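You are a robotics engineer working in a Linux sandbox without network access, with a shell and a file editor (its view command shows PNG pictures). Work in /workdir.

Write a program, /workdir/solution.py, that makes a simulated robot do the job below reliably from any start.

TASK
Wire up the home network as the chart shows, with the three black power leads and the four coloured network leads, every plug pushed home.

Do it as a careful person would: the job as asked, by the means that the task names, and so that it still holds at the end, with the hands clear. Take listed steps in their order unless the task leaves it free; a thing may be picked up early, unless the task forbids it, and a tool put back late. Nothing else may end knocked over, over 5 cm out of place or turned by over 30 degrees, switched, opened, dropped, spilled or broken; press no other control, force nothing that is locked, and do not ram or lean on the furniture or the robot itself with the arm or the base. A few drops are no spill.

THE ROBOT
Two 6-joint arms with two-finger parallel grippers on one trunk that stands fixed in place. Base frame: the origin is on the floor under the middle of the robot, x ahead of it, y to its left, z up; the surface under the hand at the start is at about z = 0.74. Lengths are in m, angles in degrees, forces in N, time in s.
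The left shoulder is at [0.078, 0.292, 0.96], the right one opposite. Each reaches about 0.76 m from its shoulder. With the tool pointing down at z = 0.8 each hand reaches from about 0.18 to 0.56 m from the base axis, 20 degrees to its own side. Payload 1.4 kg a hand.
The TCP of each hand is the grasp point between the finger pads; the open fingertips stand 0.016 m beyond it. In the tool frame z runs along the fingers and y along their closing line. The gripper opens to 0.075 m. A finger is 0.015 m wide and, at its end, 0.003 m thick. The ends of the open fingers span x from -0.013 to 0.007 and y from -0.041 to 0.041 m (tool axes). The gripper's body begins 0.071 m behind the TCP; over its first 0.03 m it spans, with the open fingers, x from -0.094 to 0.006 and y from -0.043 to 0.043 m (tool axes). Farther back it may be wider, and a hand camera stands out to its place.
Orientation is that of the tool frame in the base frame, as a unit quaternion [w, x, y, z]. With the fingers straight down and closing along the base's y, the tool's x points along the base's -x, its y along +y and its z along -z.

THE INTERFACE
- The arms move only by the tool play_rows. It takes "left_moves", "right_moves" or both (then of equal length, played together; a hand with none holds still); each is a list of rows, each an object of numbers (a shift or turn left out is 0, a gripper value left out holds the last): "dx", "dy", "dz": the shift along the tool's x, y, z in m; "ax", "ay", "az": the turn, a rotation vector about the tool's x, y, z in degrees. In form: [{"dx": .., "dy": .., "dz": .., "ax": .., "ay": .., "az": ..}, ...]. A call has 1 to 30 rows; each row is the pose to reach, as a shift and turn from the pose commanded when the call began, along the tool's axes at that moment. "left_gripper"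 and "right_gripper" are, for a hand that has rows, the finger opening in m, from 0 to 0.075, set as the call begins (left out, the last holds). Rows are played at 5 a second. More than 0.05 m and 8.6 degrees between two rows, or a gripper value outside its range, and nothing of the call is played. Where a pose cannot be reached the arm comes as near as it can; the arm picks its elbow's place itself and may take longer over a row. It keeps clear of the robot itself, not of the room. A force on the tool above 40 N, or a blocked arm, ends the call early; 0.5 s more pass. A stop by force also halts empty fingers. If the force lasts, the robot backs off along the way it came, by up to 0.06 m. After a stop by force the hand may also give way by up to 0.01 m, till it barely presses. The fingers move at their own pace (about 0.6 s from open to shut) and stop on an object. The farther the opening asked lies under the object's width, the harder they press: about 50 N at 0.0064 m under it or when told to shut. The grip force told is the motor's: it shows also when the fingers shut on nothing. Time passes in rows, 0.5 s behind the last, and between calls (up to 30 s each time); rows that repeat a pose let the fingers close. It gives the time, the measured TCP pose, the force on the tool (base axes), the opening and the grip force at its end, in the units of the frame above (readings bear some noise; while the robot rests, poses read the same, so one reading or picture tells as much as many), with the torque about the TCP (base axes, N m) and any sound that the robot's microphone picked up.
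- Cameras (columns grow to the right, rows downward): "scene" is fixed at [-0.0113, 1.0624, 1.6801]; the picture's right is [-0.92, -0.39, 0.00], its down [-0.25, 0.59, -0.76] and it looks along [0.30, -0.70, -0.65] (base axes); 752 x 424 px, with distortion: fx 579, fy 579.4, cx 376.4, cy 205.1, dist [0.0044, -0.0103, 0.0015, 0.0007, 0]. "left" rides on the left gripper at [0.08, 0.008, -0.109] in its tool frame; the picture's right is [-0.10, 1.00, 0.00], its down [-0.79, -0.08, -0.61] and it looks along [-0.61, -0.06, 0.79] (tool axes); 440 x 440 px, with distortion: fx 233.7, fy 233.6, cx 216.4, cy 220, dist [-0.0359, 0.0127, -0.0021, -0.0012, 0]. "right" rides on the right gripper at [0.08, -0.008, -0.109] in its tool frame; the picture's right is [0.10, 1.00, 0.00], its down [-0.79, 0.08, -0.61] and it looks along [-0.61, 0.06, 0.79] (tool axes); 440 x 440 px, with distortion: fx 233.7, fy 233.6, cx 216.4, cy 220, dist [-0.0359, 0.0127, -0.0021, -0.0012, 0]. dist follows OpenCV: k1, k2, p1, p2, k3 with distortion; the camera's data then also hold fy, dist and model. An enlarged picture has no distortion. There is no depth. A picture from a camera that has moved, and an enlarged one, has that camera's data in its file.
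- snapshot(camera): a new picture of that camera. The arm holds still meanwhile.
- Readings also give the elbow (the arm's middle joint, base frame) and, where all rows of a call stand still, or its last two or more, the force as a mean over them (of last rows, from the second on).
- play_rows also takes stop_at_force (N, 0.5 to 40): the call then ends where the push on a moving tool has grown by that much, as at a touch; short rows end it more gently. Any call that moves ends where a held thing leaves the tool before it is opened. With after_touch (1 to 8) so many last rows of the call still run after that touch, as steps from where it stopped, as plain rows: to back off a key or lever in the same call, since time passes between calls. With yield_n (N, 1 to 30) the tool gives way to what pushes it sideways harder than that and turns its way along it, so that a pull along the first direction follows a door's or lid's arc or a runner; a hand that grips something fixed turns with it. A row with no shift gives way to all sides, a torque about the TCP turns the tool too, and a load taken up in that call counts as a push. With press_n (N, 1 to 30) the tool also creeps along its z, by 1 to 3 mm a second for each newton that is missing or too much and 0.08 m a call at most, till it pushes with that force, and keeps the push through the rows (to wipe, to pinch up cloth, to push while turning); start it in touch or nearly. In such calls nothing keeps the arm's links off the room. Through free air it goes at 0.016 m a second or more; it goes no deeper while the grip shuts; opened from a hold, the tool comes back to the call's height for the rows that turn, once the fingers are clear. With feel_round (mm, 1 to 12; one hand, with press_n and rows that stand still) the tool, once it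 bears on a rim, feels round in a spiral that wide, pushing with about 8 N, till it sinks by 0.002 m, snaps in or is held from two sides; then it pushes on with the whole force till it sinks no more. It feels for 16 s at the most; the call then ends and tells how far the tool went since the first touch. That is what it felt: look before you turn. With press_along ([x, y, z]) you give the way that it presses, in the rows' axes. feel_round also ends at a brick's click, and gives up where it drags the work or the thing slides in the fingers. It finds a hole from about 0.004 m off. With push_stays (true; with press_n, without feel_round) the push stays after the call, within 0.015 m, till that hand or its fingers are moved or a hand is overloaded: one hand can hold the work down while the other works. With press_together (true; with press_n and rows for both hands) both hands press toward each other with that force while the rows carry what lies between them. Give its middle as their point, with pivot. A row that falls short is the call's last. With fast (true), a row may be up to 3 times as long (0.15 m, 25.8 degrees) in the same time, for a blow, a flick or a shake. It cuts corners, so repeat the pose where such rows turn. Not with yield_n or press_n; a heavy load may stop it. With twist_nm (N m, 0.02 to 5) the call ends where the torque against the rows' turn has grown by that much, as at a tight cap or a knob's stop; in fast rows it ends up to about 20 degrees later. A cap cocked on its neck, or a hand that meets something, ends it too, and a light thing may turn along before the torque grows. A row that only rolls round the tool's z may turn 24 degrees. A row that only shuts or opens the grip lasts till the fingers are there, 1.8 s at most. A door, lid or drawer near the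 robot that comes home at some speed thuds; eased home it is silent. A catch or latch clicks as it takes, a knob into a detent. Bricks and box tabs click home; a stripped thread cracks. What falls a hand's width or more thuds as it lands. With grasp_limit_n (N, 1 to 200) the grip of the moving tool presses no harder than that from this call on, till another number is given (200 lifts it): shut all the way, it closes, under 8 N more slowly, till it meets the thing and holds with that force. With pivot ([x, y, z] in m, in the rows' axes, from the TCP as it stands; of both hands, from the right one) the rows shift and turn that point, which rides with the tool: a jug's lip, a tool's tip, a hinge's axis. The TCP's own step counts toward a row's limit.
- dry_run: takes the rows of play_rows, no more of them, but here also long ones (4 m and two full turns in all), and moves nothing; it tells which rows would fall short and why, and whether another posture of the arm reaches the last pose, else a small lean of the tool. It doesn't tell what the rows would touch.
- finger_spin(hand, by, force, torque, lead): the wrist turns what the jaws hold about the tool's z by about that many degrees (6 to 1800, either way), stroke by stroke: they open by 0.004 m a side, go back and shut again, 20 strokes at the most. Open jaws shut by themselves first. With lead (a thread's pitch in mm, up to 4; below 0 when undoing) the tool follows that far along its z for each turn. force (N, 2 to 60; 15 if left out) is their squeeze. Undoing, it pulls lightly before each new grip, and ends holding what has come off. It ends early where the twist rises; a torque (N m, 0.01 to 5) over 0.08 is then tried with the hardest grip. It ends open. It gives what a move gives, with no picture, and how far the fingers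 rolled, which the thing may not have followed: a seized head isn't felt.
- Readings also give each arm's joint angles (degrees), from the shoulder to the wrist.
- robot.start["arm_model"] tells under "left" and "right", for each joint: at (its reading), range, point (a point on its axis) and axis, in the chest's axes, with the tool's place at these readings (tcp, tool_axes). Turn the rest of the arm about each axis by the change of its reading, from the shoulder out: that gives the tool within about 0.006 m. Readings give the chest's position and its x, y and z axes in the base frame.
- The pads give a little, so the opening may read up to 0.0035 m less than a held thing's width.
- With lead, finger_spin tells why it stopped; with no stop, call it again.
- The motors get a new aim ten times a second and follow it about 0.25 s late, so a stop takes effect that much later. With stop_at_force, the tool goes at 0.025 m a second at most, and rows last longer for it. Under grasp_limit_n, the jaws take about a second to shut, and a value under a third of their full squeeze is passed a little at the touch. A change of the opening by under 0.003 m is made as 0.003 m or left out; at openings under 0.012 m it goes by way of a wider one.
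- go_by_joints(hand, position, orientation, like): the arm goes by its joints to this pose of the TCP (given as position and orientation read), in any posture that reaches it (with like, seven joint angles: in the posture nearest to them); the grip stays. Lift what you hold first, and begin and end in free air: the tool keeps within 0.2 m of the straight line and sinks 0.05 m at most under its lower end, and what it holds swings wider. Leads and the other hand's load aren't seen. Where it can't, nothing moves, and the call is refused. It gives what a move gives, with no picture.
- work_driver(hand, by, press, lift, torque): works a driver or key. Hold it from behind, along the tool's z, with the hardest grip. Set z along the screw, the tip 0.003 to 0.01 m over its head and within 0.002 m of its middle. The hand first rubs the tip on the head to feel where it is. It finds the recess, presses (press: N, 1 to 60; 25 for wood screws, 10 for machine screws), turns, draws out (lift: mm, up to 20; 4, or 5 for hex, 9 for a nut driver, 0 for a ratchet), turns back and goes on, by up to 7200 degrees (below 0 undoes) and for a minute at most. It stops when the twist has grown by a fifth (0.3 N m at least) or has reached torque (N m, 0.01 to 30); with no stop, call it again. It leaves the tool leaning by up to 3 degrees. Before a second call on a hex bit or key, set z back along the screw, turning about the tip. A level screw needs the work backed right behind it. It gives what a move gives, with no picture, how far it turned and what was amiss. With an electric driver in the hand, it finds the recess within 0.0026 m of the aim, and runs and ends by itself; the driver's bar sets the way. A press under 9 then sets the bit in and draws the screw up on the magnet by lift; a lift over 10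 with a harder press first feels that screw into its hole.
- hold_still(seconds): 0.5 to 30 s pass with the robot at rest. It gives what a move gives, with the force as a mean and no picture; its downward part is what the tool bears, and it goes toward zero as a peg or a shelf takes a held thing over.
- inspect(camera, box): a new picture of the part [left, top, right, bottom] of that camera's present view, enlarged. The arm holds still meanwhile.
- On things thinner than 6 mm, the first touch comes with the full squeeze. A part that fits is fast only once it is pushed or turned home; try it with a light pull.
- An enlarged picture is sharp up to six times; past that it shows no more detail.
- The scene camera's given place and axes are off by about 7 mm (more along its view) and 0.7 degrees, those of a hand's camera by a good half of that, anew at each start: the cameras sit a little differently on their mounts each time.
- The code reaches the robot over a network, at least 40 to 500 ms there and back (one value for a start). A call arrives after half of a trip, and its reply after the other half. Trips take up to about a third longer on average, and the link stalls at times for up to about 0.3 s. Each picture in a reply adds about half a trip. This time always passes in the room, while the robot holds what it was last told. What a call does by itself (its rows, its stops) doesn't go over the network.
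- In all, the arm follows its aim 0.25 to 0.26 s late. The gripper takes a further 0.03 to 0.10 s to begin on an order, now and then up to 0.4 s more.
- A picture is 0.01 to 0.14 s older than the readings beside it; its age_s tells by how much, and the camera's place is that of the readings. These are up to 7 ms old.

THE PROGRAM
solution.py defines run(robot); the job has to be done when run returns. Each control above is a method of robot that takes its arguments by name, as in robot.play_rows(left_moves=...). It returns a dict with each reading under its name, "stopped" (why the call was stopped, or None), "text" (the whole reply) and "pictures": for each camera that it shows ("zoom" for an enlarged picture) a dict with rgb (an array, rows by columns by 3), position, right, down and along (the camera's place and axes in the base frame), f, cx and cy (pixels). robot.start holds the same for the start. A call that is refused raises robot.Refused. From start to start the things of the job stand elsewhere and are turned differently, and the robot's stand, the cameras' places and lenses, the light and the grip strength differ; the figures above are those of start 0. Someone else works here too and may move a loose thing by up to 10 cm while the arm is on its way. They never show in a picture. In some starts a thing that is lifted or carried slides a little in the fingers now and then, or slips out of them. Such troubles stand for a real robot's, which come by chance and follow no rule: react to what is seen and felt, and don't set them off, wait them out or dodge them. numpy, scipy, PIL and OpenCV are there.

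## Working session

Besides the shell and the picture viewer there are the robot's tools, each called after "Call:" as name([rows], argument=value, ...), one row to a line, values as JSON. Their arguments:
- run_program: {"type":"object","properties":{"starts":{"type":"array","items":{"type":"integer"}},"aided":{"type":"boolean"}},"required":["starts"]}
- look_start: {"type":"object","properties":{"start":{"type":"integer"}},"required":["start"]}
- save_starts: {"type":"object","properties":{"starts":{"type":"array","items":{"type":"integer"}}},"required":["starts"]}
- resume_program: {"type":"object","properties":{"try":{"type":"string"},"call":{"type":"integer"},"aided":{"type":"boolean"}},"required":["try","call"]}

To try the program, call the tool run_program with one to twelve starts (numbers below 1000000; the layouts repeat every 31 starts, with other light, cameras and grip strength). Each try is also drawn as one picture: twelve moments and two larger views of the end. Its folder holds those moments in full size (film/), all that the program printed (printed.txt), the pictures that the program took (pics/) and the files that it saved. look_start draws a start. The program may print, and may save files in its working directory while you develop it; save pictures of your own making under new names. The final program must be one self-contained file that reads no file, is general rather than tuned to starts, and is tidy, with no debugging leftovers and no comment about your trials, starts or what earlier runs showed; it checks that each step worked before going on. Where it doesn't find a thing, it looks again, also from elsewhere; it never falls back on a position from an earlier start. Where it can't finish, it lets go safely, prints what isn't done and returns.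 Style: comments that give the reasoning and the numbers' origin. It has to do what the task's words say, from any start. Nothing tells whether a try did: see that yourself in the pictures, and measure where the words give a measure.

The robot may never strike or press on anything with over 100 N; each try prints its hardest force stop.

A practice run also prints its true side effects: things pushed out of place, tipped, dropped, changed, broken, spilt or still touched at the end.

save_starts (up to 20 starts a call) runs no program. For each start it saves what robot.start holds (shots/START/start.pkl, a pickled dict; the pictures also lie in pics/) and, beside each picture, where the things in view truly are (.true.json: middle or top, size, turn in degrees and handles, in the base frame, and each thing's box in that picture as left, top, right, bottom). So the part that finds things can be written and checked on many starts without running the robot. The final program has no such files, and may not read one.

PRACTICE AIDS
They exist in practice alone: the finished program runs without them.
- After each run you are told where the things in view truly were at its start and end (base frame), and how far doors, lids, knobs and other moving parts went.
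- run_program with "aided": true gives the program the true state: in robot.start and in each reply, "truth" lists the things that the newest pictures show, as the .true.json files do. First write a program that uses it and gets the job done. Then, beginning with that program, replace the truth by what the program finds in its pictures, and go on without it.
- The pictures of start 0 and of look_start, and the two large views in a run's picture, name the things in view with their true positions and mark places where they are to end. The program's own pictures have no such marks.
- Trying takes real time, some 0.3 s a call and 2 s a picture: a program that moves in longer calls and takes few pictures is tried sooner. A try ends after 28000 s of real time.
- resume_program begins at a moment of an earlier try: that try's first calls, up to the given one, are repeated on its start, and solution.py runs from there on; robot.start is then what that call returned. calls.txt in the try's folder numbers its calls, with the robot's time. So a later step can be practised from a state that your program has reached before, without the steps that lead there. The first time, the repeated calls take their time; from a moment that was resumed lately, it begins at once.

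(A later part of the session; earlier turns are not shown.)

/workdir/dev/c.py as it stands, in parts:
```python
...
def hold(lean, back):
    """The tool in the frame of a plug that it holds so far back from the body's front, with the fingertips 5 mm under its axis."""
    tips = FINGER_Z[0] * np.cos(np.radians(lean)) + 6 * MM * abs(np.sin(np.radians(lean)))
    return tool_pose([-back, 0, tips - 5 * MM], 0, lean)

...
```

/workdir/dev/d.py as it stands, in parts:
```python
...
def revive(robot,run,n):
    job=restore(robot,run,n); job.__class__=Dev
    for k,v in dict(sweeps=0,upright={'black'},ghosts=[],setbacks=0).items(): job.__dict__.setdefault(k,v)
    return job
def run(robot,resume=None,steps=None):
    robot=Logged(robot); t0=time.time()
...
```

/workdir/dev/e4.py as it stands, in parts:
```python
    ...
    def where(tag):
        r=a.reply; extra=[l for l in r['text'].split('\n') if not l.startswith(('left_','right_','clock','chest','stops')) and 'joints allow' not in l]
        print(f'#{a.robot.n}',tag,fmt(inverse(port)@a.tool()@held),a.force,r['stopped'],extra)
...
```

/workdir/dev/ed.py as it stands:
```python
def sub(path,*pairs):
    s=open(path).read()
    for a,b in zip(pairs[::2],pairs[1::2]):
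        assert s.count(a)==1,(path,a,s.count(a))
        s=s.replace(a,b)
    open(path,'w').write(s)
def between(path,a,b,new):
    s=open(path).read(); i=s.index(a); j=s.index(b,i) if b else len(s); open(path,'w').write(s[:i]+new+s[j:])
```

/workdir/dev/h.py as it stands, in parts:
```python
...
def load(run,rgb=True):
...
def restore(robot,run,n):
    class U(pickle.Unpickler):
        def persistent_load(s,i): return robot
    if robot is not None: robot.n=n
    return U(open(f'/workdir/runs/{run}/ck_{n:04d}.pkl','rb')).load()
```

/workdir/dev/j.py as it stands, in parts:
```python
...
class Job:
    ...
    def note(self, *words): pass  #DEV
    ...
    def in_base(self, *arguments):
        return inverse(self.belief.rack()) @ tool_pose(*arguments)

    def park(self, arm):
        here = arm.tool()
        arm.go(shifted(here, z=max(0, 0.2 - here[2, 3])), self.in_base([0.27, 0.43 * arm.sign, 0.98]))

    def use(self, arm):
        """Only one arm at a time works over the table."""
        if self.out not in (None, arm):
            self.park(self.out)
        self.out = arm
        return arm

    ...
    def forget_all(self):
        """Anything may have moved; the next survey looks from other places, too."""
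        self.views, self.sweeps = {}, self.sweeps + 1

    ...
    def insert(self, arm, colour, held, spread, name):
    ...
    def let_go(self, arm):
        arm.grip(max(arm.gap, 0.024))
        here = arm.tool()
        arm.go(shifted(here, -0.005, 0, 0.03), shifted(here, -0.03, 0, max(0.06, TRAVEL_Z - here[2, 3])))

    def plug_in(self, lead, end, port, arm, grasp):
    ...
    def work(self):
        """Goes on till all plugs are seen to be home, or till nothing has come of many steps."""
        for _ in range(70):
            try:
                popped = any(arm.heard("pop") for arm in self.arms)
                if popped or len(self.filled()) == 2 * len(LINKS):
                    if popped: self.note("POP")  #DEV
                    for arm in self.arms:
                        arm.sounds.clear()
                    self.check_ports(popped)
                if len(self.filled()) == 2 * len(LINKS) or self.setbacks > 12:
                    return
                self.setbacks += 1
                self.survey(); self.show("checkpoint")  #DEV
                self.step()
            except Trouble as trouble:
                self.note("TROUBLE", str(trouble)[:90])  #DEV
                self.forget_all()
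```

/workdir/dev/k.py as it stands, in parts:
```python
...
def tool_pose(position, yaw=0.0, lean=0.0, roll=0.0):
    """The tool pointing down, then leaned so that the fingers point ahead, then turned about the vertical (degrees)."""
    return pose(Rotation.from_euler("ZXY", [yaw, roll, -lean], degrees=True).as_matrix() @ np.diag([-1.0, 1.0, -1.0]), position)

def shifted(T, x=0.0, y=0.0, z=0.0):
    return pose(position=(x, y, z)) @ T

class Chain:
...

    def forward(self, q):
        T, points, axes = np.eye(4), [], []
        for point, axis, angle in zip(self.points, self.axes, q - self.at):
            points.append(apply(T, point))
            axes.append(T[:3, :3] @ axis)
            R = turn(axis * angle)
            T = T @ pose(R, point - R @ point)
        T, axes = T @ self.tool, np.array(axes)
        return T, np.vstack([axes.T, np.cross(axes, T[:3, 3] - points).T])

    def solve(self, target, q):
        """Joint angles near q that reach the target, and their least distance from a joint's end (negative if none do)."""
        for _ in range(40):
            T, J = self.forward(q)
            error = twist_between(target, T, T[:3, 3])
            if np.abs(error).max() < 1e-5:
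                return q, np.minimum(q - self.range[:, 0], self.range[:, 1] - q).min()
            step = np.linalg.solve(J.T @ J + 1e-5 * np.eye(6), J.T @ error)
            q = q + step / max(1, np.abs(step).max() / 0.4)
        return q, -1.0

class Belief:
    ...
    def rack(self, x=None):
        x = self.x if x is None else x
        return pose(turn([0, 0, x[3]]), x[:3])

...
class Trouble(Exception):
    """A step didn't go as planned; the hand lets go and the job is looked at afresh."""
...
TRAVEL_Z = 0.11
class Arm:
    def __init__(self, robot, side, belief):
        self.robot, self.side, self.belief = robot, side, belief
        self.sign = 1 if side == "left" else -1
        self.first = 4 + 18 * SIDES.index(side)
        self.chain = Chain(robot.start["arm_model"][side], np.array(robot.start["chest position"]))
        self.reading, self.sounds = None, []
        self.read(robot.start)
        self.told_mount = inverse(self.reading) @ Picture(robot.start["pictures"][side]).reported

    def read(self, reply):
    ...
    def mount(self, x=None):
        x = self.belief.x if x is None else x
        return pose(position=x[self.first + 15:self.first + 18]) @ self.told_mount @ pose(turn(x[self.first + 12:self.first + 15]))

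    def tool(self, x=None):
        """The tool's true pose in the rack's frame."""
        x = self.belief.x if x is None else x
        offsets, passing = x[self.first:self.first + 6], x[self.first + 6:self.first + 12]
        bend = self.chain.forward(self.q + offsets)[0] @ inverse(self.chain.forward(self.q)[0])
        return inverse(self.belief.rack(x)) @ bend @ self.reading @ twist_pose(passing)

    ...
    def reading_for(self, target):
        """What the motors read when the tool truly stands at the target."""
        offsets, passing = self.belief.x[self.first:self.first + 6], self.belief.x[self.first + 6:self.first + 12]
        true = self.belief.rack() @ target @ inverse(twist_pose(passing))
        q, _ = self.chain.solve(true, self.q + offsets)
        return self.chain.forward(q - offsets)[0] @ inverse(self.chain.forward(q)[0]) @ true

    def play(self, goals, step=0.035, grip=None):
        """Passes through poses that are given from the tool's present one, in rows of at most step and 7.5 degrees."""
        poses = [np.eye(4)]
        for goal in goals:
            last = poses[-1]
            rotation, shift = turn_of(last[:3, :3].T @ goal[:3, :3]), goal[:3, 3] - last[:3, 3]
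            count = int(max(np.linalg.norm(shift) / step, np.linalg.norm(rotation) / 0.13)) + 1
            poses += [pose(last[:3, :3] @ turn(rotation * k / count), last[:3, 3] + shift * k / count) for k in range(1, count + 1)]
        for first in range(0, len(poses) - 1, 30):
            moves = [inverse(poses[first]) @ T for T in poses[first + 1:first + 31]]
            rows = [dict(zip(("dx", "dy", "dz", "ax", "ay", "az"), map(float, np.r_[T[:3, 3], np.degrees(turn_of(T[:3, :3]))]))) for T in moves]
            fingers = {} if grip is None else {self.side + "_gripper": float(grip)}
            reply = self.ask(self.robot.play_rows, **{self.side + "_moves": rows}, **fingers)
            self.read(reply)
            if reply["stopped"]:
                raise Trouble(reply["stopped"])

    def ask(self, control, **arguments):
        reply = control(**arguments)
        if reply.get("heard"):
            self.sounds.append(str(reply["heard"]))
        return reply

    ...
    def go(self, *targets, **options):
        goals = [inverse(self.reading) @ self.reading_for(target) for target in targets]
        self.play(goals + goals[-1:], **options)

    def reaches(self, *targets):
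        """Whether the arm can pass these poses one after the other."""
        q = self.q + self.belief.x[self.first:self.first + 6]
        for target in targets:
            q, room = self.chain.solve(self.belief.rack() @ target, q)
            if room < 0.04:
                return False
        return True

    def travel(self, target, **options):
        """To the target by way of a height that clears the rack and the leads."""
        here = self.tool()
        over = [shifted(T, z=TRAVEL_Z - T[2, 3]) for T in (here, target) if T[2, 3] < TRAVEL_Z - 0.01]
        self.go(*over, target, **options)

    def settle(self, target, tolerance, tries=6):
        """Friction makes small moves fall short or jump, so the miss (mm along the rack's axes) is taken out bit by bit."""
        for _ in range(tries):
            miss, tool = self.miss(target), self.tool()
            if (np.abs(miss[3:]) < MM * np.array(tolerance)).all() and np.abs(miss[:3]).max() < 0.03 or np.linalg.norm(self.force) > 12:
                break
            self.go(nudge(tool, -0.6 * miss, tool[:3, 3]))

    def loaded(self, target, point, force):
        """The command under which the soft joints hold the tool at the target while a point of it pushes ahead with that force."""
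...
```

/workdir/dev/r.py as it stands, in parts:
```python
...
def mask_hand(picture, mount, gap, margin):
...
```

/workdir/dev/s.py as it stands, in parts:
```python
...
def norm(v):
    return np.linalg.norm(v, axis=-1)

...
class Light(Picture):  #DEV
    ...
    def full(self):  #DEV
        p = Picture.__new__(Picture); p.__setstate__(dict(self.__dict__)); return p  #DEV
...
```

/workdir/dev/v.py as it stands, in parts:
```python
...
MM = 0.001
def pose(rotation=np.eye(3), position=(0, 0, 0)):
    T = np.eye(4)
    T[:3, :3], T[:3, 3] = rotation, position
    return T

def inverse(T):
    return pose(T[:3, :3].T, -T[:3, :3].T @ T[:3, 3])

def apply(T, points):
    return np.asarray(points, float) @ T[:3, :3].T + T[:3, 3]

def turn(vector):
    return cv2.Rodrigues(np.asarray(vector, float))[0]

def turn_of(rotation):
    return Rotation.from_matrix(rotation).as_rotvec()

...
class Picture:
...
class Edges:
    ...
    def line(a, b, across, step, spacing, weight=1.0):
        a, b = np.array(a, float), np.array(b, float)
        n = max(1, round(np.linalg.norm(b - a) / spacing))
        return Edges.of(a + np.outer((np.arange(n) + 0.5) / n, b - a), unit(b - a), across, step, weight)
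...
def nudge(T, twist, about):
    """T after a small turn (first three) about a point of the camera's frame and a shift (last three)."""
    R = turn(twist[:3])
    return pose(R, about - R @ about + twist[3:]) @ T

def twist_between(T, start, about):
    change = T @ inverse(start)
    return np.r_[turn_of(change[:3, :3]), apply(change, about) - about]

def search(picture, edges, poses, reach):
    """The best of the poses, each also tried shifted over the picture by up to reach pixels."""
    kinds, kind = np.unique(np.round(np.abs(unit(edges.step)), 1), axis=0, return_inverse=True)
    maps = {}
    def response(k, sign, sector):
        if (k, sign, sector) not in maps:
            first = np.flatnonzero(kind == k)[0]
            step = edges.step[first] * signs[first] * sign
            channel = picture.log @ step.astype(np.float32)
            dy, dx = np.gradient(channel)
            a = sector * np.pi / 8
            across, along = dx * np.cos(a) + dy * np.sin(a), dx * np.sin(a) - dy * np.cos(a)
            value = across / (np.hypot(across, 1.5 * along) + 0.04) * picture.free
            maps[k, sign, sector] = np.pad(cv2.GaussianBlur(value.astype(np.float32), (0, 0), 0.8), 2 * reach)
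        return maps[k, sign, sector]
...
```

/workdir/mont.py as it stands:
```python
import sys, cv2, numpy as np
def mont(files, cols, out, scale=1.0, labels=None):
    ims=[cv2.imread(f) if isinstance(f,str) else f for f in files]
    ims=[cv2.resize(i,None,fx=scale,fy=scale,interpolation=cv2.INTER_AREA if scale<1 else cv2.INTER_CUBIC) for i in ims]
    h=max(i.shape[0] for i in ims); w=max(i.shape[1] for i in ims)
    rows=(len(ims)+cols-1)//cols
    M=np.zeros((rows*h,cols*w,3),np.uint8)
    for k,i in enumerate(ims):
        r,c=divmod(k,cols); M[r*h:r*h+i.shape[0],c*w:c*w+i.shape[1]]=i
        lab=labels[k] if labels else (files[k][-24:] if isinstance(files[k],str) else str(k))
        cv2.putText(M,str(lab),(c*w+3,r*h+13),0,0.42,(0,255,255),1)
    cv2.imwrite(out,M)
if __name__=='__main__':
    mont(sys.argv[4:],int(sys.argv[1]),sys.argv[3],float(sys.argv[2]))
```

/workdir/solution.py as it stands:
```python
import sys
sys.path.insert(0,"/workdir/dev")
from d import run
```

```bash
cd /workdir/runs; python - <<'E'
import sys; sys.path.insert(0,'/workdir/dev')
from h import load
import glob,collections,re
L=load('023_start18',rgb=False)
for i in range(89,96):
    n,kw,r=L[i]
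    if n=='play_rows': print(i,r['right_position'],r['right_joint angles'],[l[:330] for l in r['text'].split('\n') if not l.startswith(('left_','right_','clock','chest'))])
c=collections.Counter()
for run in glob.glob('023_*'):
    for i,(n,kw,r) in enumerate(load(run,rgb=False)):
        for l in r.get('text','').split('\n'):
            if not l.startswith(('left_','right_','clock','chest')) and i: c[re.sub(r'[-\d.]+','N',l)[:150]]+=1
for k,v in c.most_common(14): print(v,k)
print(L[0][2]['arm_model']['right']['range'])
E
grep -E '^#(3[6-9][0-9]|4[01][0-9]) ' 023_start27/notes.txt | cut -c1-150
```

```text
89 [0.2125, -0.3766, 0.8436] [-38.6, -10.7, 0.0, 146.8, 41.2, 89.4, 49.6] ["right hand out of reach, approached as far as the arm can: row 13 (row 13: the arm would meet the robot's body; short by 0.004 m and 3.0 degrees)", "right joints allow a turn about the tool's z of: [70.0, -40.0]"]
91 [0.2004, -0.3713, 0.8161] [-40.6, -8.6, 0.0, 153.0, 34.0, 89.5, 54.5] ["right hand out of reach, approached as far as the arm can: row 2 (row 2: the arm would meet the robot's body; short by 0.017 m and 4.0 degrees)", "right joints allow a turn about the tool's z of: [0.0, -40.0]"]
92 [0.2003, -0.3713, 0.8162] [-40.7, -8.6, 0.0, 153.0, 34.0, 89.5, 54.6] ["right hand out of reach, approached as far as the arm can: row 1 (row 1: the arm would meet the robot's body; short by 0.033 m and 6.0 degrees)", "right joints allow a turn about the tool's z of: [0.0, -40.0]"]
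93 [0.2003, -0.3713, 0.8162] [-40.7, -8.6, 0.0, 153.0, 34.0, 89.5, 54.6] ["right hand out of reach, approached as far as the arm can: row 1 (row 1: the arm would meet the robot's body; short by 0.033 m and 6.0 degrees)", "right joints allow a turn about the tool's z of: [0.0, -40.0]"]
94 [0.2003, -0.3713, 0.8162] [-40.7, -8.6, 0.0, 153.0, 34.0, 89.5, 54.6] ["right hand out of reach, approached as far as the arm can: row 1 (row 1: the arm would meet the robot's body; short by 0.033 m and 6.0 degrees)", "right joints allow a turn about the tool's z of: [0.0, -40.0]"]
95 [0.2003, -0.3713, 0.8162] [-40.7, -8.6, 0.0, 153.0, 34.0, 89.5, 54.6] ["right hand out of reach, approached as far as the arm can: row 1 (row 1: the arm would meet the robot's body; short by 0.008 m and 1.0 degrees)", "right joints allow a turn about the tool's z of: [0.0, -40.0]"]
2092 right joints allow a turn about the tool's z of: [N, N]
1934 taken
1652 left joints allow a turn about the tool's z of: [N, N]
426 N times; it has an f, cx and cy of its own
232 right hand out of reach, approached as far as the arm can: row N (row N: the arm would meet the robot's body; short by N m and N degrees)
116 stops so far: N
42 left hand out of reach, approached as far as the arm can: row N (row N: the arm would meet the other arm; short by N m and N degrees)
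29 heard: snap
2 right hand out of reach, approached as far as the arm can: row N (row N: the arm can't take that pose from this posture; short by N m and N degrees)
2 right hand out of reach, approached as far as the arm can: row N (row N: the arm would meet the other arm; short by N m and N degrees)
2 left hand out of reach, approached as far as the arm can: row N (row N: the arm would meet the robot's body; short by N m and N degrees)
1 left hand out of reach, approached as far as the arm can: row N (row N: joint N at its end (N is at the shoulder); short by N m and N degrees)
1 the left forearm leant on something, up to N N
1 stopped in row N (right hand): the arm was blocked (hand on something outside); the commanded pose is now the measured one
[[-148.0, 173.0], [-88.0, 118.0], [0.0, 0.0], [2.0, 175.0], [-88.0, 88.0], [2.0, 178.0], [-118.0, 118.0]]
#368 find black [(1.49)] 0.24
#368 PLAN black modem 9V left 0.0 (-39,115,6|9,-0) other (0,35,45|0,-0)
#372   plug [-45.  116.8   4.9][10.4 -6.5 26.4] hand [  4.4   3.5 -90.5][ 2.2 -5.2 26.6] 0.47
#375   plug [-44.9 116.1   4.1][ 9.4 -7.4 27.6] hand [  1.2  -1.7 -37.3][-1.1 -1.3 27.2] 0.44
#375 grasp 0.0 0.028 0.0 0.0
#381 shut 0.011 [ 0.6 -1.   0.5] [-1.2  1.   0.9]
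#384   plug [-89.1 272.6  75.8][  0.8 -29.5   0.3] hand [ 0.5 -0.1  0.9][-0.  -1.6  0.1] 0.48
#384   plug [-85.2 273.3  78.6][  1.5 -23.9   0.4] hand [2.6 0.6 5.2][ 0.7  3.9 -0.2] 0.86
#399 push failed 12 [[-10.1, 0.5, -0.3], [-8.9, 0.8, 0.2]] [-8.9, 0.8, 0.2] [-20.5  -0.3   9.6]
#403   plug [-87.9 274.1  76.8][ -0.1 -29.    0.1] hand [2.8 0.7 5.2][ 0.6  2.9 -0.1] 0.96
#411 push failed 12 [[-11.0, 1.1, -1.8], [-8.0, 0.7, -0.7]] [-8.0, 0.7, -0.7] [-21.4  -0.6  12.7]
#415   plug [-89.9 273.2  76.9][ -0.4 -26.5  -0.1] hand [2.1 0.8 6.3][ 0.4  4.2 -0. ] 0.9
```

```bash
cd /workdir/runs; python - <<'E'
import sys; sys.path.insert(0,'/workdir/dev'); sys.path.insert(0,'/workdir')
from h import load
import glob,collections,re,numpy as np
for run in sorted(glob.glob('023_*')):
    seen=set()
    for i,(n,kw,r) in enumerate(load(run,rgb=False)):
        for l in r.get('text','').split('\n'):
            if 'out of reach' in l or 'leant' in l or 'blocked' in l:
                s='left' if 'left' in l[:22] else 'right'; why=re.search(r'row \d+: ([^;]*);( short by \S+)?',l); key=(s,why and why.group(1),tuple(np.round(np.array(r[s+'_position'])/0.06)))
                if key not in seen: seen.add(key); print(run[9:],i,s,(why.group(1)[14:]+(why.group(2) or '')) if why else l[:70],np.round(r[s+'_position'],2),np.round(r[s+'_joint angles']).astype(int)[[0,1,3,4,5,6]],np.round(r[('left' if s=='right' else 'right')+'_position'],2))
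from mont import mont; import cv2
mont([cv2.imread(f'023_start27/plug_{n:04d}.jpg') for n in (372,375,384,403)],4,'/workdir/tmp/a.png',0.8)
E
```

```text
18 89 right meet the robot's body short by 0.004 [ 0.21 -0.38  0.84] [-39 -11 147  41  89  50] [0.28 0.43 0.99]
18 91 right meet the robot's body short by 0.017 [ 0.2  -0.37  0.82] [-41  -9 153  34  90  54] [0.28 0.43 0.99]
18 191 right meet the robot's body short by 0.008 [ 0.21 -0.39  0.85] [-38  -7 143  41  89  23] [0.28 0.43 0.98]
18 347 right meet the robot's body short by 0.003 [ 0.19 -0.35  0.76] [-12   8 158  13  90 -35] [0.28 0.43 0.99]
25 253 left  end (1 is at the shoulder) short by 0.02 [0.29 0.04 0.9 ] [ 57  23  96  71 122 118] [ 0.27 -0.44  0.98]
27 705 left meet the robot's body short by 0.028 [ 0.26 -0.15  0.79] [  71   54   70   55   90 -110] [ 0.27 -0.43  0.98]
27 719 left meet the robot's body short by 0.003 [ 0.2  -0.17  0.87] [ 67  48  64  59  58 -66] [ 0.27 -0.43  0.98]
27 763 right meet the robot's body short by 0.015 [ 0.3  -0.14  0.77] [ 35  11 157 -26  95   6] [0.27 0.43 0.98]
27 782 right stopped in row 3 (right hand): the arm was blocked (hand on something  [ 0.43 -0.28  0.8 ] [  3  19 131  -2  91   1] [0.28 0.43 0.98]
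27 783 right meet the robot's body short by 0.007 [ 0.32 -0.27  0.82] [ 14  -7 157  -4 107  26] [0.28 0.43 0.98]
27 786 right meet the robot's body short by 0.004 [ 0.28 -0.29  0.89] [  7 -30 150  30 101  18] [0.28 0.43 0.98]
6 671 right take that pose from this posture short by 0.012 [ 0.5  -0.03  0.86] [30 72 18 82 94 30] [0.29 0.43 0.98]
6 672 left meet the other arm short by 0.015 [0.42 0.06 0.87] [32 34 86 47 96 33] [ 0.5  -0.03  0.86]
6 706 right meet the other arm short by 0.028 [ 0.49 -0.05  0.86] [30 68 25 81 98 29] [0.42 0.07 0.84]
6 723 right meet the other arm short by 0.014 [ 0.34 -0.05  0.94] [39 26 80 69 94 39] [0.42 0.05 0.84]
6 798 right take that pose from this posture short by 0.032 [ 0.49 -0.03  0.87] [31 71 16 84 94 31] [0.29 0.43 0.98]
6 817 left meet the other arm short by 0.016 [0.4  0.07 0.9 ] [30 36 73 67 90 39] [ 0.49 -0.03  0.87]
6 817 left the left forearm leant on something, up to 7 N [0.4  0.07 0.9 ] [30 36 73 67 90 39] [ 0.49 -0.03  0.87]
9 163 right meet the robot's body short by 0.021 [ 0.23 -0.19  0.79] [ 34  -3 156   8  94   9] [0.25 0.43 0.99]
9 179 right meet the robot's body short by 0.023 [ 0.21 -0.19  0.83] [ 37 -16 154  25  94  11] [0.25 0.43 0.99]
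```

View /workdir/tmp/a.png

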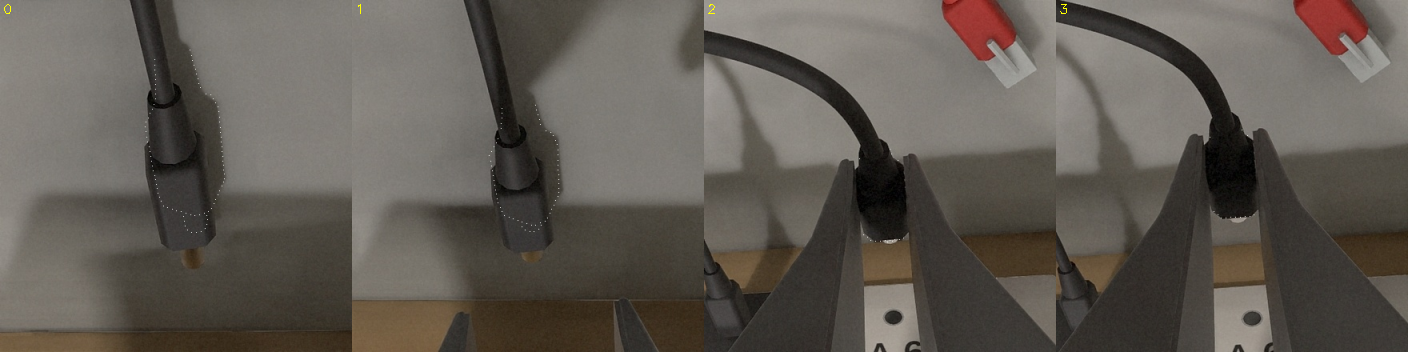

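```bash
cd /workdir/runs
python - <<'E'
import sys; sys.path.insert(0,'/workdir/dev'); sys.path.insert(0,'/workdir')
from h import load
import numpy as np
def show(run,a,b,s):
    L=load(run,rgb=False)
    for i in range(a,b):
        n,kw,r=L[i]; m=kw.get(s+'_moves')
        if m: print(i,len(m),np.round(list(m[-1].values()),2),r[s+'_position'],np.round(r[s+'_joint angles']).astype(int)[[0,1,3,4,5,6]],r[s+'_force'],[l[:420] for l in r['text'].split('\n') if 'reach' in l or 'stop' in l])
show('023_start6',667,672,'right'); show('023_start27',778,784,'right'); show('023_start25',252,254,'left')
E
grep -E '^#(66[0-9]|67[0-2]) ' 023_start6/notes.txt | cut -c1-150;  grep -E '^#(7[5-8][0-9]) ' 023_start27/notes.txt | cut -c1-150
```

```text
668 15 [-0.22  0.41  0.15 -0.24 -8.86 -2.78] [0.4966, -0.0297, 0.8407] [31 68 29 74 94 30] [0.1, -0.3, 1.6] []
671 18 [ 0.21 -0.4  -0.18  0.16  9.42  2.74] [0.4958, -0.0306, 0.8606] [30 72 18 82 94 30] [-1.6, -1.7, 0.6] ["right hand out of reach, approached as far as the arm can: row 1 (row 1: the arm can't take that pose from this posture; short by 0.012 m and 0.0 degrees)"]
778 3 [-0.02 -0.    0.    0.02 -3.08  0.08] [0.4329, -0.2851, 0.7992] [  3  19 133  -6  91   1] [-20.5, -0.1, 9.0] []
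779 3 [-0.02  0.    0.    0.02 -3.06  0.09] [0.4338, -0.2852, 0.7995] [  2  19 133  -6  91   1] [-23.7, -0.7, 9.4] []
780 3 [-0.02  0.    0.   -0.01 -3.07  0.08] [0.4347, -0.2852, 0.7997] [  2  19 132  -6  91   1] [-28.4, -0.7, 9.0] []
781 3 [-0.01 -0.    0.    0.05 -3.03  0.14] [0.4355, -0.2851, 0.8001] [  3  19 132  -5  91   1] [-31.6, 0.0, 7.4] []
782 3 [-0.02 -0.    0.    0.04 -3.07  0.1 ] [0.4267, -0.285, 0.7978] [  3  19 131  -2  91   1] [-2.8, -0.2, 2.9] ['stops so far: 1', 'stopped in row 3 (right hand): the arm was blocked (hand on something outside); the commanded pose is now the measured one']
783 19 [ 0.15  0.03 -0.05 14.13 -3.75 21.95] [0.318, -0.2661, 0.8162] [ 14  -7 157  -4 107  26] [2.5, 0.3, 0.0] ["right hand out of reach, approached as far as the arm can: row 11 (row 11: the arm would meet the robot's body; short by 0.007 m and 2.0 degrees)", 'stops so far: 1']
252 3 [0. 0. 0. 0. 0. 0.] [0.3102, 0.0404, 0.853] [ 55  29  99  62 122 116] [-1.3, 2.1, 0.4] []
253 4 [-0.02  0.02 -0.06 -0.14  0.27  0.06] [0.2936, 0.0427, 0.8984] [ 57  23  96  71 122 118] [0.8, -2.2, -0.2] ['left hand out of reach, approached as far as the arm can: row 3 (row 3: joint 6 at its end (1 is at the shoulder); short by 0.02 m and 0.0 degrees)']
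#670   plug [-58.5 -15.5   6. ][-15.6   0.1   0.5] hand [ 15.8  -9.7 -74.6][-18.   23.9   7.6] 0.94 latch 0.77
#670 PLAN yellow router LAN2 left 20.02 (-46,37,6|-15,-0) other (-60,-14,6|-14,-1)
#670 shift 0.39 left [-111.   50.   19.] 0.21 [-200.   56.   19.]
#753   plug [-126.  -167.1    7.1][ 25.8   1.9 -37.3] hand [ 12.3  -3.3 -91.7][ -3.4   4.7 -37.4] 0.48 latch 1.03
#756   plug [-126.4 -166.4    6.8][ 25.6   1.7 -37.9] hand [ -3.6   1.2 -34.9][ -0.1  -0.3 -37.9] 0.44 latch 0.16
#756 grasp 0.0 0.028 0.0 0.0
#762 shut 0.0131 [ 0.7 -0.5  0.6] [-0.9 -0.6  1. ]
#765   plug [ -90.4 -314.5   75.7][ -0.3 -29.2   0.5] hand [-0.1 -0.1 -0.4][ 0.1 -0.9  0.2] 0.45
#765   plug [ -90.5 -314.3   75.7][ -0.3 -29.8   0.5] hand [-0.2  0.  -0.5][ 0.1 -1.5  0.2] 0.45
#767   plug [-130.6 -314.8   85. ][  0.3 -20.8  -0.1] hand [-0.1 -0.  -0.5][ 0.1 -0.2 -0.1] 0.58
#767   plug [-130.  -314.7   84.4][  0.4 -20.2  -0. ] hand [ 0.7  0.1 -0.8][ 0.3  0.3 -0.1] 0.56
#769   plug [ -46.7 -310.5   56.7][0.2 1.  0.1] hand [-0.4  0.2  0.3][-0.1  0.8 -0.1] 0.65
#769   plug [ -47.7 -310.6   57.2][0.2 1.1 0.1] hand [-1.5  0.1  0.8][-0.1  0.9 -0.1] 0.63
#785 TROUBLE stopped in row 3 (right hand): the arm was blocked (hand on something outside); the comman
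```

```bash
cd /workdir; cat > dev/e9.py <<'E'
from d import *
import pickle
def run(robot):
    job=Job(robot); rng=np.random.default_rng(0); out=[]
    for a in job.arms: job.park(a)
    arm=job.arms[1]; arm.go(job.in_base([0.38,-0.2,0.92],0,15))
    while len(out)<1300:
        p=[rng.uniform(0.1,0.36),rng.uniform(-0.55,0.25),rng.choice([0.76,0.76,0.8,0.85,0.95])]
        T=tool_pose(p,rng.uniform(-170,190),rng.choice([0,0,14,35,35]))
        pre=shifted(T,0.37-p[0],0,0.03)
        mid=pose(arm.reading[:3,:3]@turn(0.5*turn_of(arm.reading[:3,:3].T@T[:3,:3])),pre[:3,3])
        q=arm.q; ok=True
        for t in (mid,pre,T):
            q,room=arm.chain.solve(t,q); ok&=room>0.04
        if not ok: continue
        rows=[dict(zip(("dx","dy","dz","ax","ay","az"),map(float,np.r_[M[:3,3],np.degrees(turn_of(M[:3,:3]))]))) for M in (inverse(arm.reading)@t for t in (mid,pre,T))]
        r=robot.dry_run(right_moves=rows); out.append((T,q,r['text']))
    pickle.dump((out,arm.chain),open('dry.pkl','wb'))
    for o in out[:3]: print(o[2][:300])
E
printf 'import sys\nsys.path.insert(0,"/workdir/dev")\nfrom e9 import run\n' > solution.py; cd runs/023_start27; rm -f ../../tmp/a.png; python ../../mont.py 4 0.7 ../../tmp/a.png plug_0753.jpg plug_0756.jpg plug_0765.jpg plug_0769.jpg
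```

```text
(no output)
```

Call:
run_program(starts=[0])

```text
start 0: the program ran to its end; ended at 131 s after 1303 calls; force stops 0; side effects: none; picture: runs/024_start0/film.png
truly, at the start (base frame, m): network lead middle [0.323, 0.488, 0.743]; network plug middle [0.43, 0.478, 0.746], turned -110.0 degrees; network plug middle [0.412, 0.427, 0.746], turned -110.0 degrees; power lead middle [0.284, 0.314, 0.743]; power plug middle [0.391, 0.317, 0.746], turned -103.0 degrees; power plug middle [0.379, 0.264, 0.746], turned -103.0 degrees; power lead middle [0.308, 0.167, 0.743]; power plug middle [0.4, 0.219, 0.746], turned -75.0 degrees; power plug middle [0.416, 0.168, 0.746], turned -75.0 degrees; network lead middle [0.267, 0.13, 0.745]; network plug middle [0.375, 0.124, 0.746], turned -108.0 degrees; network plug middle [0.358, 0.071, 0.746], turned -108.0 degrees; power lead middle [0.31, 0.061, 0.744]; power plug middle [0.415, 0.067, 0.746], turned -101.0 degrees; power plug middle [0.405, 0.013, 0.746], turned -101.0 degrees; network lead middle [0.259, -0.109, 0.743]
truly, at the end (base frame, m): network lead middle [0.323, 0.488, 0.743]; network plug middle [0.43, 0.478, 0.746], turned -110.0 degrees; network plug middle [0.412, 0.427, 0.746], turned -110.0 degrees; power lead middle [0.284, 0.314, 0.743]; power plug middle [0.391, 0.317, 0.746], turned -103.0 degrees; power plug middle [0.379, 0.264, 0.746], turned -103.0 degrees; power lead middle [0.308, 0.167, 0.743]; power plug middle [0.4, 0.219, 0.746], turned -75.0 degrees; power plug middle [0.416, 0.168, 0.746], turned -75.0 degrees; network lead middle [0.267, 0.13, 0.745]; network plug middle [0.375, 0.124, 0.746], turned -108.0 degrees; network plug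 middle [0.358, 0.071, 0.746], turned -108.0 degrees; power lead middle [0.31, 0.061, 0.744]; power plug middle [0.415, 0.067, 0.746], turned -101.0 degrees; power plug middle [0.405, 0.013, 0.746], turned -101.0 degrees; network lead middle [0.259, -0.109, 0.743]
every row is in reach
every row is in reach
every row is in reach
```

View /workdir/tmp/a.png

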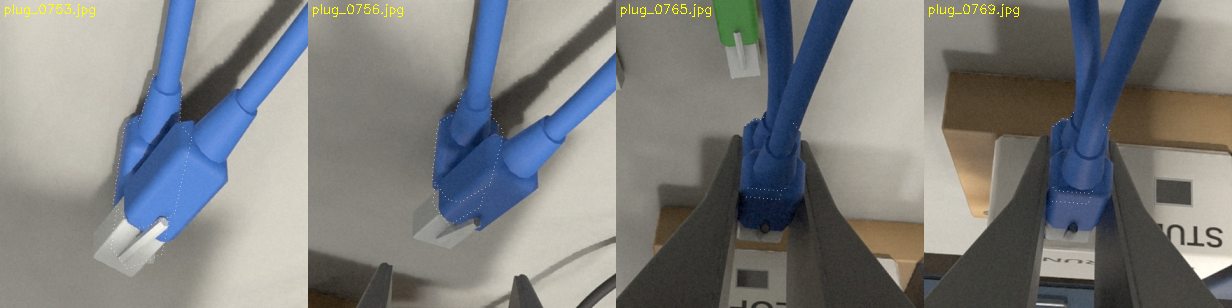

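```bash
cd /workdir/dev; cat > t25.py <<'E'
from d import *
import pickle,re,collections
out,chain=pickle.load(open('/workdir/runs/024_start0/dry.pkl','rb'))
print(collections.Counter(re.sub(r'[-\d.]+','N',o[2])[:230] for o in out).most_common(5))
def label(t): 
    if 'every row' in t: return 1
    return 0 if re.search(r'row 3\b',t) and not re.search(r'row [12]\b',t) else -1
data=[(T,q,label(t)) for T,q,t in out if label(t)>=0]; y=np.array([d[2] for d in data]); print(len(y),y.mean())
Ts=np.array([d[0] for d in data]); Q=np.array([d[1] for d in data]); print(chain.points,chain.tool[:3,3])
sh=np.array([0.078,-0.292,0.96])
from scipy.optimize import differential_evolution as de
def pts(local): return Ts[:,:3,:3]@np.array(local)+Ts[:,:3,3]
def model(p):
    cam=pts([p[0],0,p[1]]); wr=pts([0,0,p[2]]); m=[]
    for P,dr in ((cam,0),(wr,p[3])):
        # a bar through the shoulders and a column under the chest
        bar=np.c_[np.full(len(P),p[4]),np.clip(P[:,1],-p[5],p[5]),np.full(len(P),p[6])]
        m.append(norm(P-bar)-p[7]-dr)
    m.append((p[8]-np.degrees(Q[:,2]))*0.004)
    return np.array(m)
def cost(p):
    m=model(p).min(0); return (np.where(y==1,1,3)*np.logaddexp(0,-(2*y-1)*m/0.004)).mean()
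r=de(cost,[(0,0.14),(-0.2,-0.05),(-0.3,-0.1),(-0.08,0.08),(-0.05,0.15),(0.1,0.4),(0.8,1.1),(0.05,0.3),(140,175)],seed=0,maxiter=150,tol=1e-4)
m=model(r.x); print(np.round(r.x,3).tolist(),r.fun); mm=m.min(0)
for th in (0,0.01,0.02): print(th,'false ok',((mm>th)&(y==0)).sum(),'false no',((mm<=th)&(y==1)).sum())
print(np.bincount(m.argmin(0)[y==0]))
for i in np.flatnonzero((mm>0.005)&(y==0))[:15]: print(np.round(Ts[i,:3,3],2),np.round(Ts[i,:3,2],1),np.round(Ts[i,:3,0],1),np.degrees(Q[i]).round(),round(mm[i],3))
E
python t25.py
```

```text
[('every row is in reach', 862), ("right hand would fall short: row N (row N: the arm would meet the robot's body; short by N m and N degrees; no clear posture reaches the last pose from here)", 314), ("right hand would fall short: row N (row N: the arm would meet the robot's body; short by N m and N degrees; no clear posture reaches the last pose from here; it does with the tool turned by [N, N, N] degrees about the base axes)", 123), ("right hand would fall short: row N (row N: the arm would meet the robot's body; short by N m and N degrees; another posture of the arm reaches the last pose)", 1)]
1300 0.6630769230769231
[[ 0.06 -0.3   0.92]
 [ 0.07 -0.29  0.96]
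 [ 0.13 -0.23  1.21]
 [ 0.31 -0.06  1.26]
 [ 0.34 -0.03  1.19]
 [ 0.31 -0.06  1.15]] [ 0.27 -0.06  1.02]
[0.0, -0.05, -0.145, 0.009, 0.082, 0.36, 0.859, 0.146, 160.427] 0.399047755896191
0 false ok 24 false no 75
0.01 false ok 9 false no 136
0.02 false ok 3 false no 195
[194 239   5]
[ 0.19 -0.21  0.95] [ 0.5  0.3 -0.8] [-0.7 -0.4 -0.6] [ 38. -52. 144.  53.  93.   5.] 0.01
[ 0.24 -0.18  0.76] [ 0.  0. -1.] [ 0.2 -1.   0. ] [ 45.  17. 144.  19.  90. -58.] 0.007
[ 0.25 -0.21  0.76] [ 0.  0. -1.] [ 0.6 -0.8  0. ] [ 37.  13. 151.  17.  90. -89.] 0.019
[ 0.18 -0.29  0.95] [ 0.5  0.2 -0.8] [-0.8 -0.3 -0.6] [ -5. -60. 145.  63.  75. -22.] 0.006
[ 0.24 -0.13  0.76] [ 0.  0. -1.] [ 0.6 -0.8  0. ] [ 53.  20. 138.  21.  90. -76.] 0.013
[ 0.21 -0.04  0.8 ] [-0.4  0.4 -0.8] [ 0.6 -0.6 -0.6] [ 48.  19. 128.  31.  55. -87.] 0.006
[ 0.22 -0.38  0.95] [ 0.4 -0.4 -0.8] [-0.6  0.5 -0.6] [-20. -47. 143.  51. 102.  17.] 0.027
[ 0.16 -0.51  0.8 ] [-0.4 -0.4 -0.8] [ 0.6  0.6 -0.6] [-50.   5. 146.  25. 125.  84.] 0.015
[ 0.15 -0.36  0.95] [ 0.  0. -1.] [-0.6 -0.8  0. ] [-14. -36. 136.  80.  90. -65.] 0.009
[ 0.16 -0.53  0.76] [-0.  -0.2 -1. ] [ 0.   1.  -0.2] [-66.  16. 143.   7.  96.  23.] 0.005
[0.24 0.07 0.76] [ 0.  0. -1.] [ 0.3 -1.   0. ] [ 68.  52.  81.  47.  90. -39.] 0.01
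[ 0.24 -0.03  0.76] [ 0.  0. -1.] [ 0.5 -0.9  0. ] [ 62.  34. 115.  31.  90. -57.] 0.014
[ 0.22 -0.41  0.76] [-0.2 -0.5 -0.8] [ 0.3  0.7 -0.6] [-16.  13. 152.  21. 125. 100.] 0.019
[ 0.17 -0.29  0.95] [ 0.  0. -1.] [0.2 1.  0. ] [-18. -38. 137.  81.  90.  80.] 0.02
[ 0.16 -0.34  0.95] [ 0.  0. -1.] [0.3 0.9 0. ] [-42. -35. 136.  80.  90.  68.] 0.017
```

```bash
cd /workdir/dev; cat > t26.py <<'E'
from d import *
import pickle,re,collections
out,chain=pickle.load(open('/workdir/runs/024_start0/dry.pkl','rb'))
y=np.array(['every row' in t for _,_,t in out]); Ts=np.array([o[0] for o in out]); Q=np.array([o[1] for o in out])
short=np.array([float((re.search(r'short by (\S+) m',t) or [0,0])[1]) for _,_,t in out])
def elbow(q):
    T=np.eye(4)
    for p,a,an in list(zip(chain.points,chain.axes,q-chain.at))[:2]:
        R=turn(a*an); T=T@pose(R,p-R@p)
    return apply(T,chain.points[2])
E=np.array([elbow(q) for q in Q]); sh=np.array([0.078,-0.292,0.96])
from scipy.optimize import differential_evolution as de
def pts(local): return Ts[:,:3,:3]@np.array(local)+Ts[:,:3,3]
def seg(P,a,b):
    t=np.clip(((P-a)*(b-a)).sum(-1)/((b-a)**2).sum(-1),0,1); return norm(P-a-t[...,None]*(b-a))
def model(p):
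    hand=[(pts([p[0],0,p[1]]),0),(pts([p[11],0,p[2]]),p[3]),(pts([p[12],0,p[13]]),p[14])]; m=[]
    for P,dr in hand:
        m.append(np.minimum(np.minimum(seg(P,np.array([p[4],-p[5],p[6]]),np.array([p[4],p[5],p[6]]))-p[7],seg(P,sh,E)-p[8]),seg(P,np.array([p[9],0,0.5]),np.array([p[9],0,1.3]))-p[10])-dr)
    return np.array(m)
def cost(p):
    m=model(p).min(0); return (np.where(y==1,1,2)*np.logaddexp(0,-(2*y-1)*m/0.003)).mean()
r=de(cost,[(0,0.14),(-0.2,-0.05),(-0.3,-0.1),(-0.08,0.08),(-0.05,0.15),(0.1,0.4),(0.8,1.1),(0.03,0.3),(0,0.2),(-0.1,0.1),(0.03,0.3),(-0.05,0.05),(-0.1,0.05),(-0.15,0),(-0.08,0.08)],seed=1,maxiter=300,popsize=8,tol=1e-4)
m=model(r.x); print(np.round(r.x,3).tolist(),r.fun); mm=m.min(0)
for th in (0,0.01,0.02): print(th,'false ok',((mm>th)&(y==0)).sum(),'false no',((mm<=th)&(y==1)).sum())
print(np.bincount(m.argmin(0)[y==0]))
im=np.full((2*330,5*280,3),255,np.uint8)
for k,z in enumerate((0.76,0.8,0.85,0.95)):
  for T,ok in zip(Ts,y):
    if abs(T[2,3]-z)<1e-3:
        row=int(T[2,2]>-0.9); P=T[:3,3]; C=apply(T,[0.04,0,-0.1])
        f=lambda P:(int(k*350+(0.25-P[1])*400),int(row*330+(0.4-P[0])*800))
        cv2.line(im,f(P),f(C),(0,160,0) if ok else (0,0,255),1); cv2.circle(im,f(C),2,(0,160,0) if ok else (0,0,255),-1)
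cv2.imwrite('/workdir/tmp/a.png',im)
E
rm ../tmp/a.png; python t26.py
```

```text
[0.092, -0.123, -0.106, 0.014, 0.124, 0.4, 0.828, 0.054, 0.057, -0.068, 0.037, 0.021, -0.033, -0.046, 0.058] 0.077803713212422
0 false ok 9 false no 17
0.01 false ok 1 false no 73
0.02 false ok 1 false no 146
[ 65  17 356]
```

```bash
cd /workdir/dev; python - <<'E'
src=open('t26.py').read().split('def model(p)')[0]; exec(src)
def model(p):
    m=[]
    for P,dr in [(pts([p[0],0,p[1]]),0),(pts([p[2],0,p[3]]),p[4])]:
        m.append(np.minimum(seg(P,np.array([p[5],-0.4,p[6]]),np.array([p[5],0.4,p[6]]))-p[7],seg(P,sh,E)-p[8])-dr)
    return np.array(m)
def cost(p):
    m=model(p).min(0); return (np.where(y==1,1,2)*np.logaddexp(0,-(2*y-1)*m/0.003)).mean()
r=de(cost,[(0.05,0.14),(-0.2,-0.05),(-0.08,0.03),(-0.12,0),(0,0.1),(0,0.15),(0.7,0.9),(0.03,0.2),(0,0.2)],seed=1,maxiter=300,popsize=10,tol=1e-4)
for p in (r.x,np.round(r.x*200)/200):
  m=model(p); print(np.round(p,3).tolist(),cost(p)); mm=m.min(0)
  for th in (0,0.005,0.01): print(th,'false ok',((mm>th)&(y==0)).sum(),'false no',((mm<=th)&(y==1)).sum())
E
```

```text
[0.091, -0.124, -0.033, -0.048, 0.058, 0.123, 0.829, 0.055, 0.057] 0.07869523344444891
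0 false ok 9 false no 18
0.005 false ok 1 false no 47
0.01 false ok 1 false no 74
[0.09, -0.125, -0.035, -0.05, 0.06, 0.125, 0.83, 0.055, 0.055] 0.0850855103168435
0 false ok 7 false no 22
0.005 false ok 1 false no 52
0.01 false ok 1 false no 87
```

```bash
cd /workdir/dev; python - <<'E'
from ed import *
sub('k.py','''    def forward(self, q):
        T, points, axes = np.eye(4), [], []
        for point, axis, angle in zip(self.points, self.axes, q - self.at):
            points.append(apply(T, point))
            axes.append(T[:3, :3] @ axis)
            R = turn(axis * angle)
            T = T @ pose(R, point - R @ point)
        T, axes = T @ self.tool, np.array(axes)
        return T, np.vstack([axes.T, np.cross(axes, T[:3, 3] - points).T])
''','''    def joints(self, q):
        T, points, axes = np.eye(4), [], []
        for point, axis, angle in zip(self.points, self.axes, q - self.at):
            points.append(apply(T, point))
            axes.append(T[:3, :3] @ axis)
            R = turn(axis * angle)
            T = T @ pose(R, point - R @ point)
        return T @ self.tool, np.array(points), np.array(axes)

    def forward(self, q):
        T, points, axes = self.joints(q)
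        return T, np.vstack([axes.T, np.cross(axes, T[:3, 3] - points).T])

    def clearance(self, q):
        """How far the hand (its camera and a ball round its body) is from where the robot stops it: a bar across the trunk's front
        and the upper arm. The sizes follow the limits that dry_run reports."""
        T, points, _ = self.joints(q)
        hand = apply(T, [(0.091, 0, -0.124), (-0.033, 0, -0.048)])
        gaps = []
        for a, b in (np.array([(0.123, -0.4, 0.829), (0.123, 0.4, 0.829)]), points[1:3]):
            nearest = a + np.outer(np.clip((hand - a) @ (b - a) / ((b - a) @ (b - a)), 0, 1), b - a)
            gaps.append(np.linalg.norm(hand - nearest, axis=1) - [0.057, 0.115])
        return np.min(gaps)
''',
'''        q = self.q + self.belief.x[self.first:self.first + 6]
        for target in targets:
            q, room = self.chain.solve(self.belief.rack() @ target, q)
            if room < 0.04:
''','''        offsets, q = self.belief.x[self.first:self.first + 6], self.q
        for target in targets:
            q = self.chain.solve(self.belief.rack() @ target, q + offsets)
            if q is None or self.chain.room(q := q - offsets) < 0.04 or self.chain.clearance(q) < 0.005:
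''',
'''        """Joint angles near q that reach the target, and their least distance from a joint's end (negative if none do)."""''','''        """Joint angles near q that come closest to the target, and whether they reach it."""''',
'''                return q, np.minimum(q - self.range[:, 0], self.range[:, 1] - q).min()
''','''                return q, True
''','''        return q, -1.0
''','''        return q, False

    def room(self, q):
        """The least distance of a joint from its end."""
        return np.minimum(q - self.range[:, 0], self.range[:, 1] - q).min()
''',
'''            q = self.chain.solve(self.belief.rack() @ target, q + offsets)
            if q is None or self.chain.room(q := q - offsets) < 0.04 or''','''            q, solved = self.chain.solve(self.belief.rack() @ target, q + offsets)
            q = q - offsets
            if not solved or self.chain.room(q) < 0.04 or''',
'''            if reply["stopped"]:
                raise Trouble(reply["stopped"])
''','''            if reply["stopped"] or "out of reach" in reply["text"]:
                raise Trouble(reply["stopped"] or "the arm fell short of its aim")
''')
between('k.py','    def travel(self','    def settle','''    def travel(self, target, **options):
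        """To the target by way of a height that clears the rack and the leads; the way bulges where the straight one can't be taken."""
        start, end = (shifted(T, z=max(0, TRAVEL_Z - T[2, 3])) for T in (self.tool(), target))
        twist = twist_between(end, start, start[:3, 3])
        ways = [[shifted(nudge(start, share * twist, start[:3, 3]), x, 0, z) for share in (0.2, 0.4, 0.6, 0.8)]
                for x, z in ((0, 0), (0.04, 0), (-0.04, 0), (0, 0.05), (0.08, 0.02))]
        self.go(start, *next((way for way in ways if self.reaches(*way)), []), end, target, **options)

    def swing(self, target):
        """To the target by the joints, in the posture of the start."""
        goal = self.reading_for(target)
        self.read(self.ask(self.robot.go_by_joints, hand=self.side, position=goal[:3, 3].tolist(), like=self.posture,
                           orientation=np.roll(Rotation.from_matrix(goal[:3, :3]).as_quat(), 1).tolist()))

''')
sub('k.py','''        self.reading, self.sounds = None, []
''','''        self.reading, self.sounds, self.posture = None, [], list(robot.start[side + "_joint angles"])
''','''            count = int(max(np.linalg.norm(shift) / step, np.linalg.norm(rotation) / 0.13)) + 1
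''','''            count = int(max(np.linalg.norm(shift) / step, np.linalg.norm(rotation) / 0.13)) + 1
''')
between('j.py','    def park(self','    def use(','''    def park(self, arm):
        target = self.in_base([0.27, 0.43 * arm.sign, 0.98])
        try:
            arm.travel(target)
        except Trouble:
            self.note("SWING")  #DEV
            arm.swing(target)

''')
sub('j.py','''        arm.go(shifted(here, -0.005, 0, 0.03), shifted(here, -0.03, 0, max(0.06, TRAVEL_Z - here[2, 3])))
''','''        back = 0.03 * (here[0, 3] > -0.06)
        arm.go(shifted(here, -back / 6, 0, 0.03), shifted(here, -back, 0, max(0.06, TRAVEL_Z - here[2, 3])))
''','''                self.note("TROUBLE", str(trouble)[:90])  #DEV
                self.forget_all()
''','''                self.note("TROUBLE", str(trouble)[:90])  #DEV
                self.park(self.out)
                self.forget_all()
''')
sub('d.py',"    return job\n","    for a in job.arms: a.__dict__.setdefault('posture',[20*a.sign,3,0,90,85,90,20])\n    return job\n")
# shadows
sub('v.py','def search(picture, edges, poses, reach):','def search(picture, edges, poses, reach, faint=0.04):','1.5 * along) + 0.04)','1.5 * along) + faint)')
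E
cat > t27.py <<'E'
from d import *
from h import load
import re,pickle
def parse(a,b): 
    p=np.array(a.split(),float)*MM; y,pt,r=np.radians(np.array(b.split(),float)); return pose(Rotation.from_euler('ZYX',[y,-pt,r]).as_matrix(),p)
out=[]
for run in sorted(glob.glob('/workdir/runs/017_*')+glob.glob('/workdir/runs/023_*')):
    name=run.split('/')[-1]; job=restore(None,name,int(sorted(glob.glob(run+'/ck_*'))[1][-8:-4])); L=load(run,rgb=False); fresh=False
    for l in open(run+'/notes.txt'):
        w=l.split()
        if len(w)>1 and w[1]=='PLAN':
            colour=w[2]; side=w[5]; v=list(map(float,re.split(r'[,|]',w[7].strip('()')))); fresh=True
            guess=pose(Rotation.from_euler('ZY',np.radians([v[3],-v[4]])).as_matrix(),np.array(v[:3])*MM)
        elif len(w)>1 and w[1] in('shut','pinched'): fresh=False
        elif len(w)>1 and w[1]=='plug' and fresh:
            fresh=False; g=re.findall(r'\[([^\]]*)\]',l); n=int(w[0][1:]); P=parse(g[0],g[1]); H=parse(g[2],g[3])
            if abs(H[2,3]+0.09)>0.012 or side=='None': continue
            T=inverse(job.arms[side=='right'].mount())@inverse(hold(35,0.02))@H; cam=P@inverse(T)
            pic=dict(L[n][2]['pictures']['zoom']); pic['rgb']=cv2.imread(f"{run}/pics/{pic['file']}")[...,::-1].copy(); z=Picture(pic); mask_hand(z,job.arms[side=='right'].mount(),0.04,MM)
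            out.append((f'{name[1:3]}/{name[9:]}#{n}',colour,guess,cam,z,P))
pickle.dump(out,open('/workdir/tmp/looks.pkl','wb')); print(len(out),sum(o[1]=='black' for o in out))
E
python t27.py
```

```text
202 87
```

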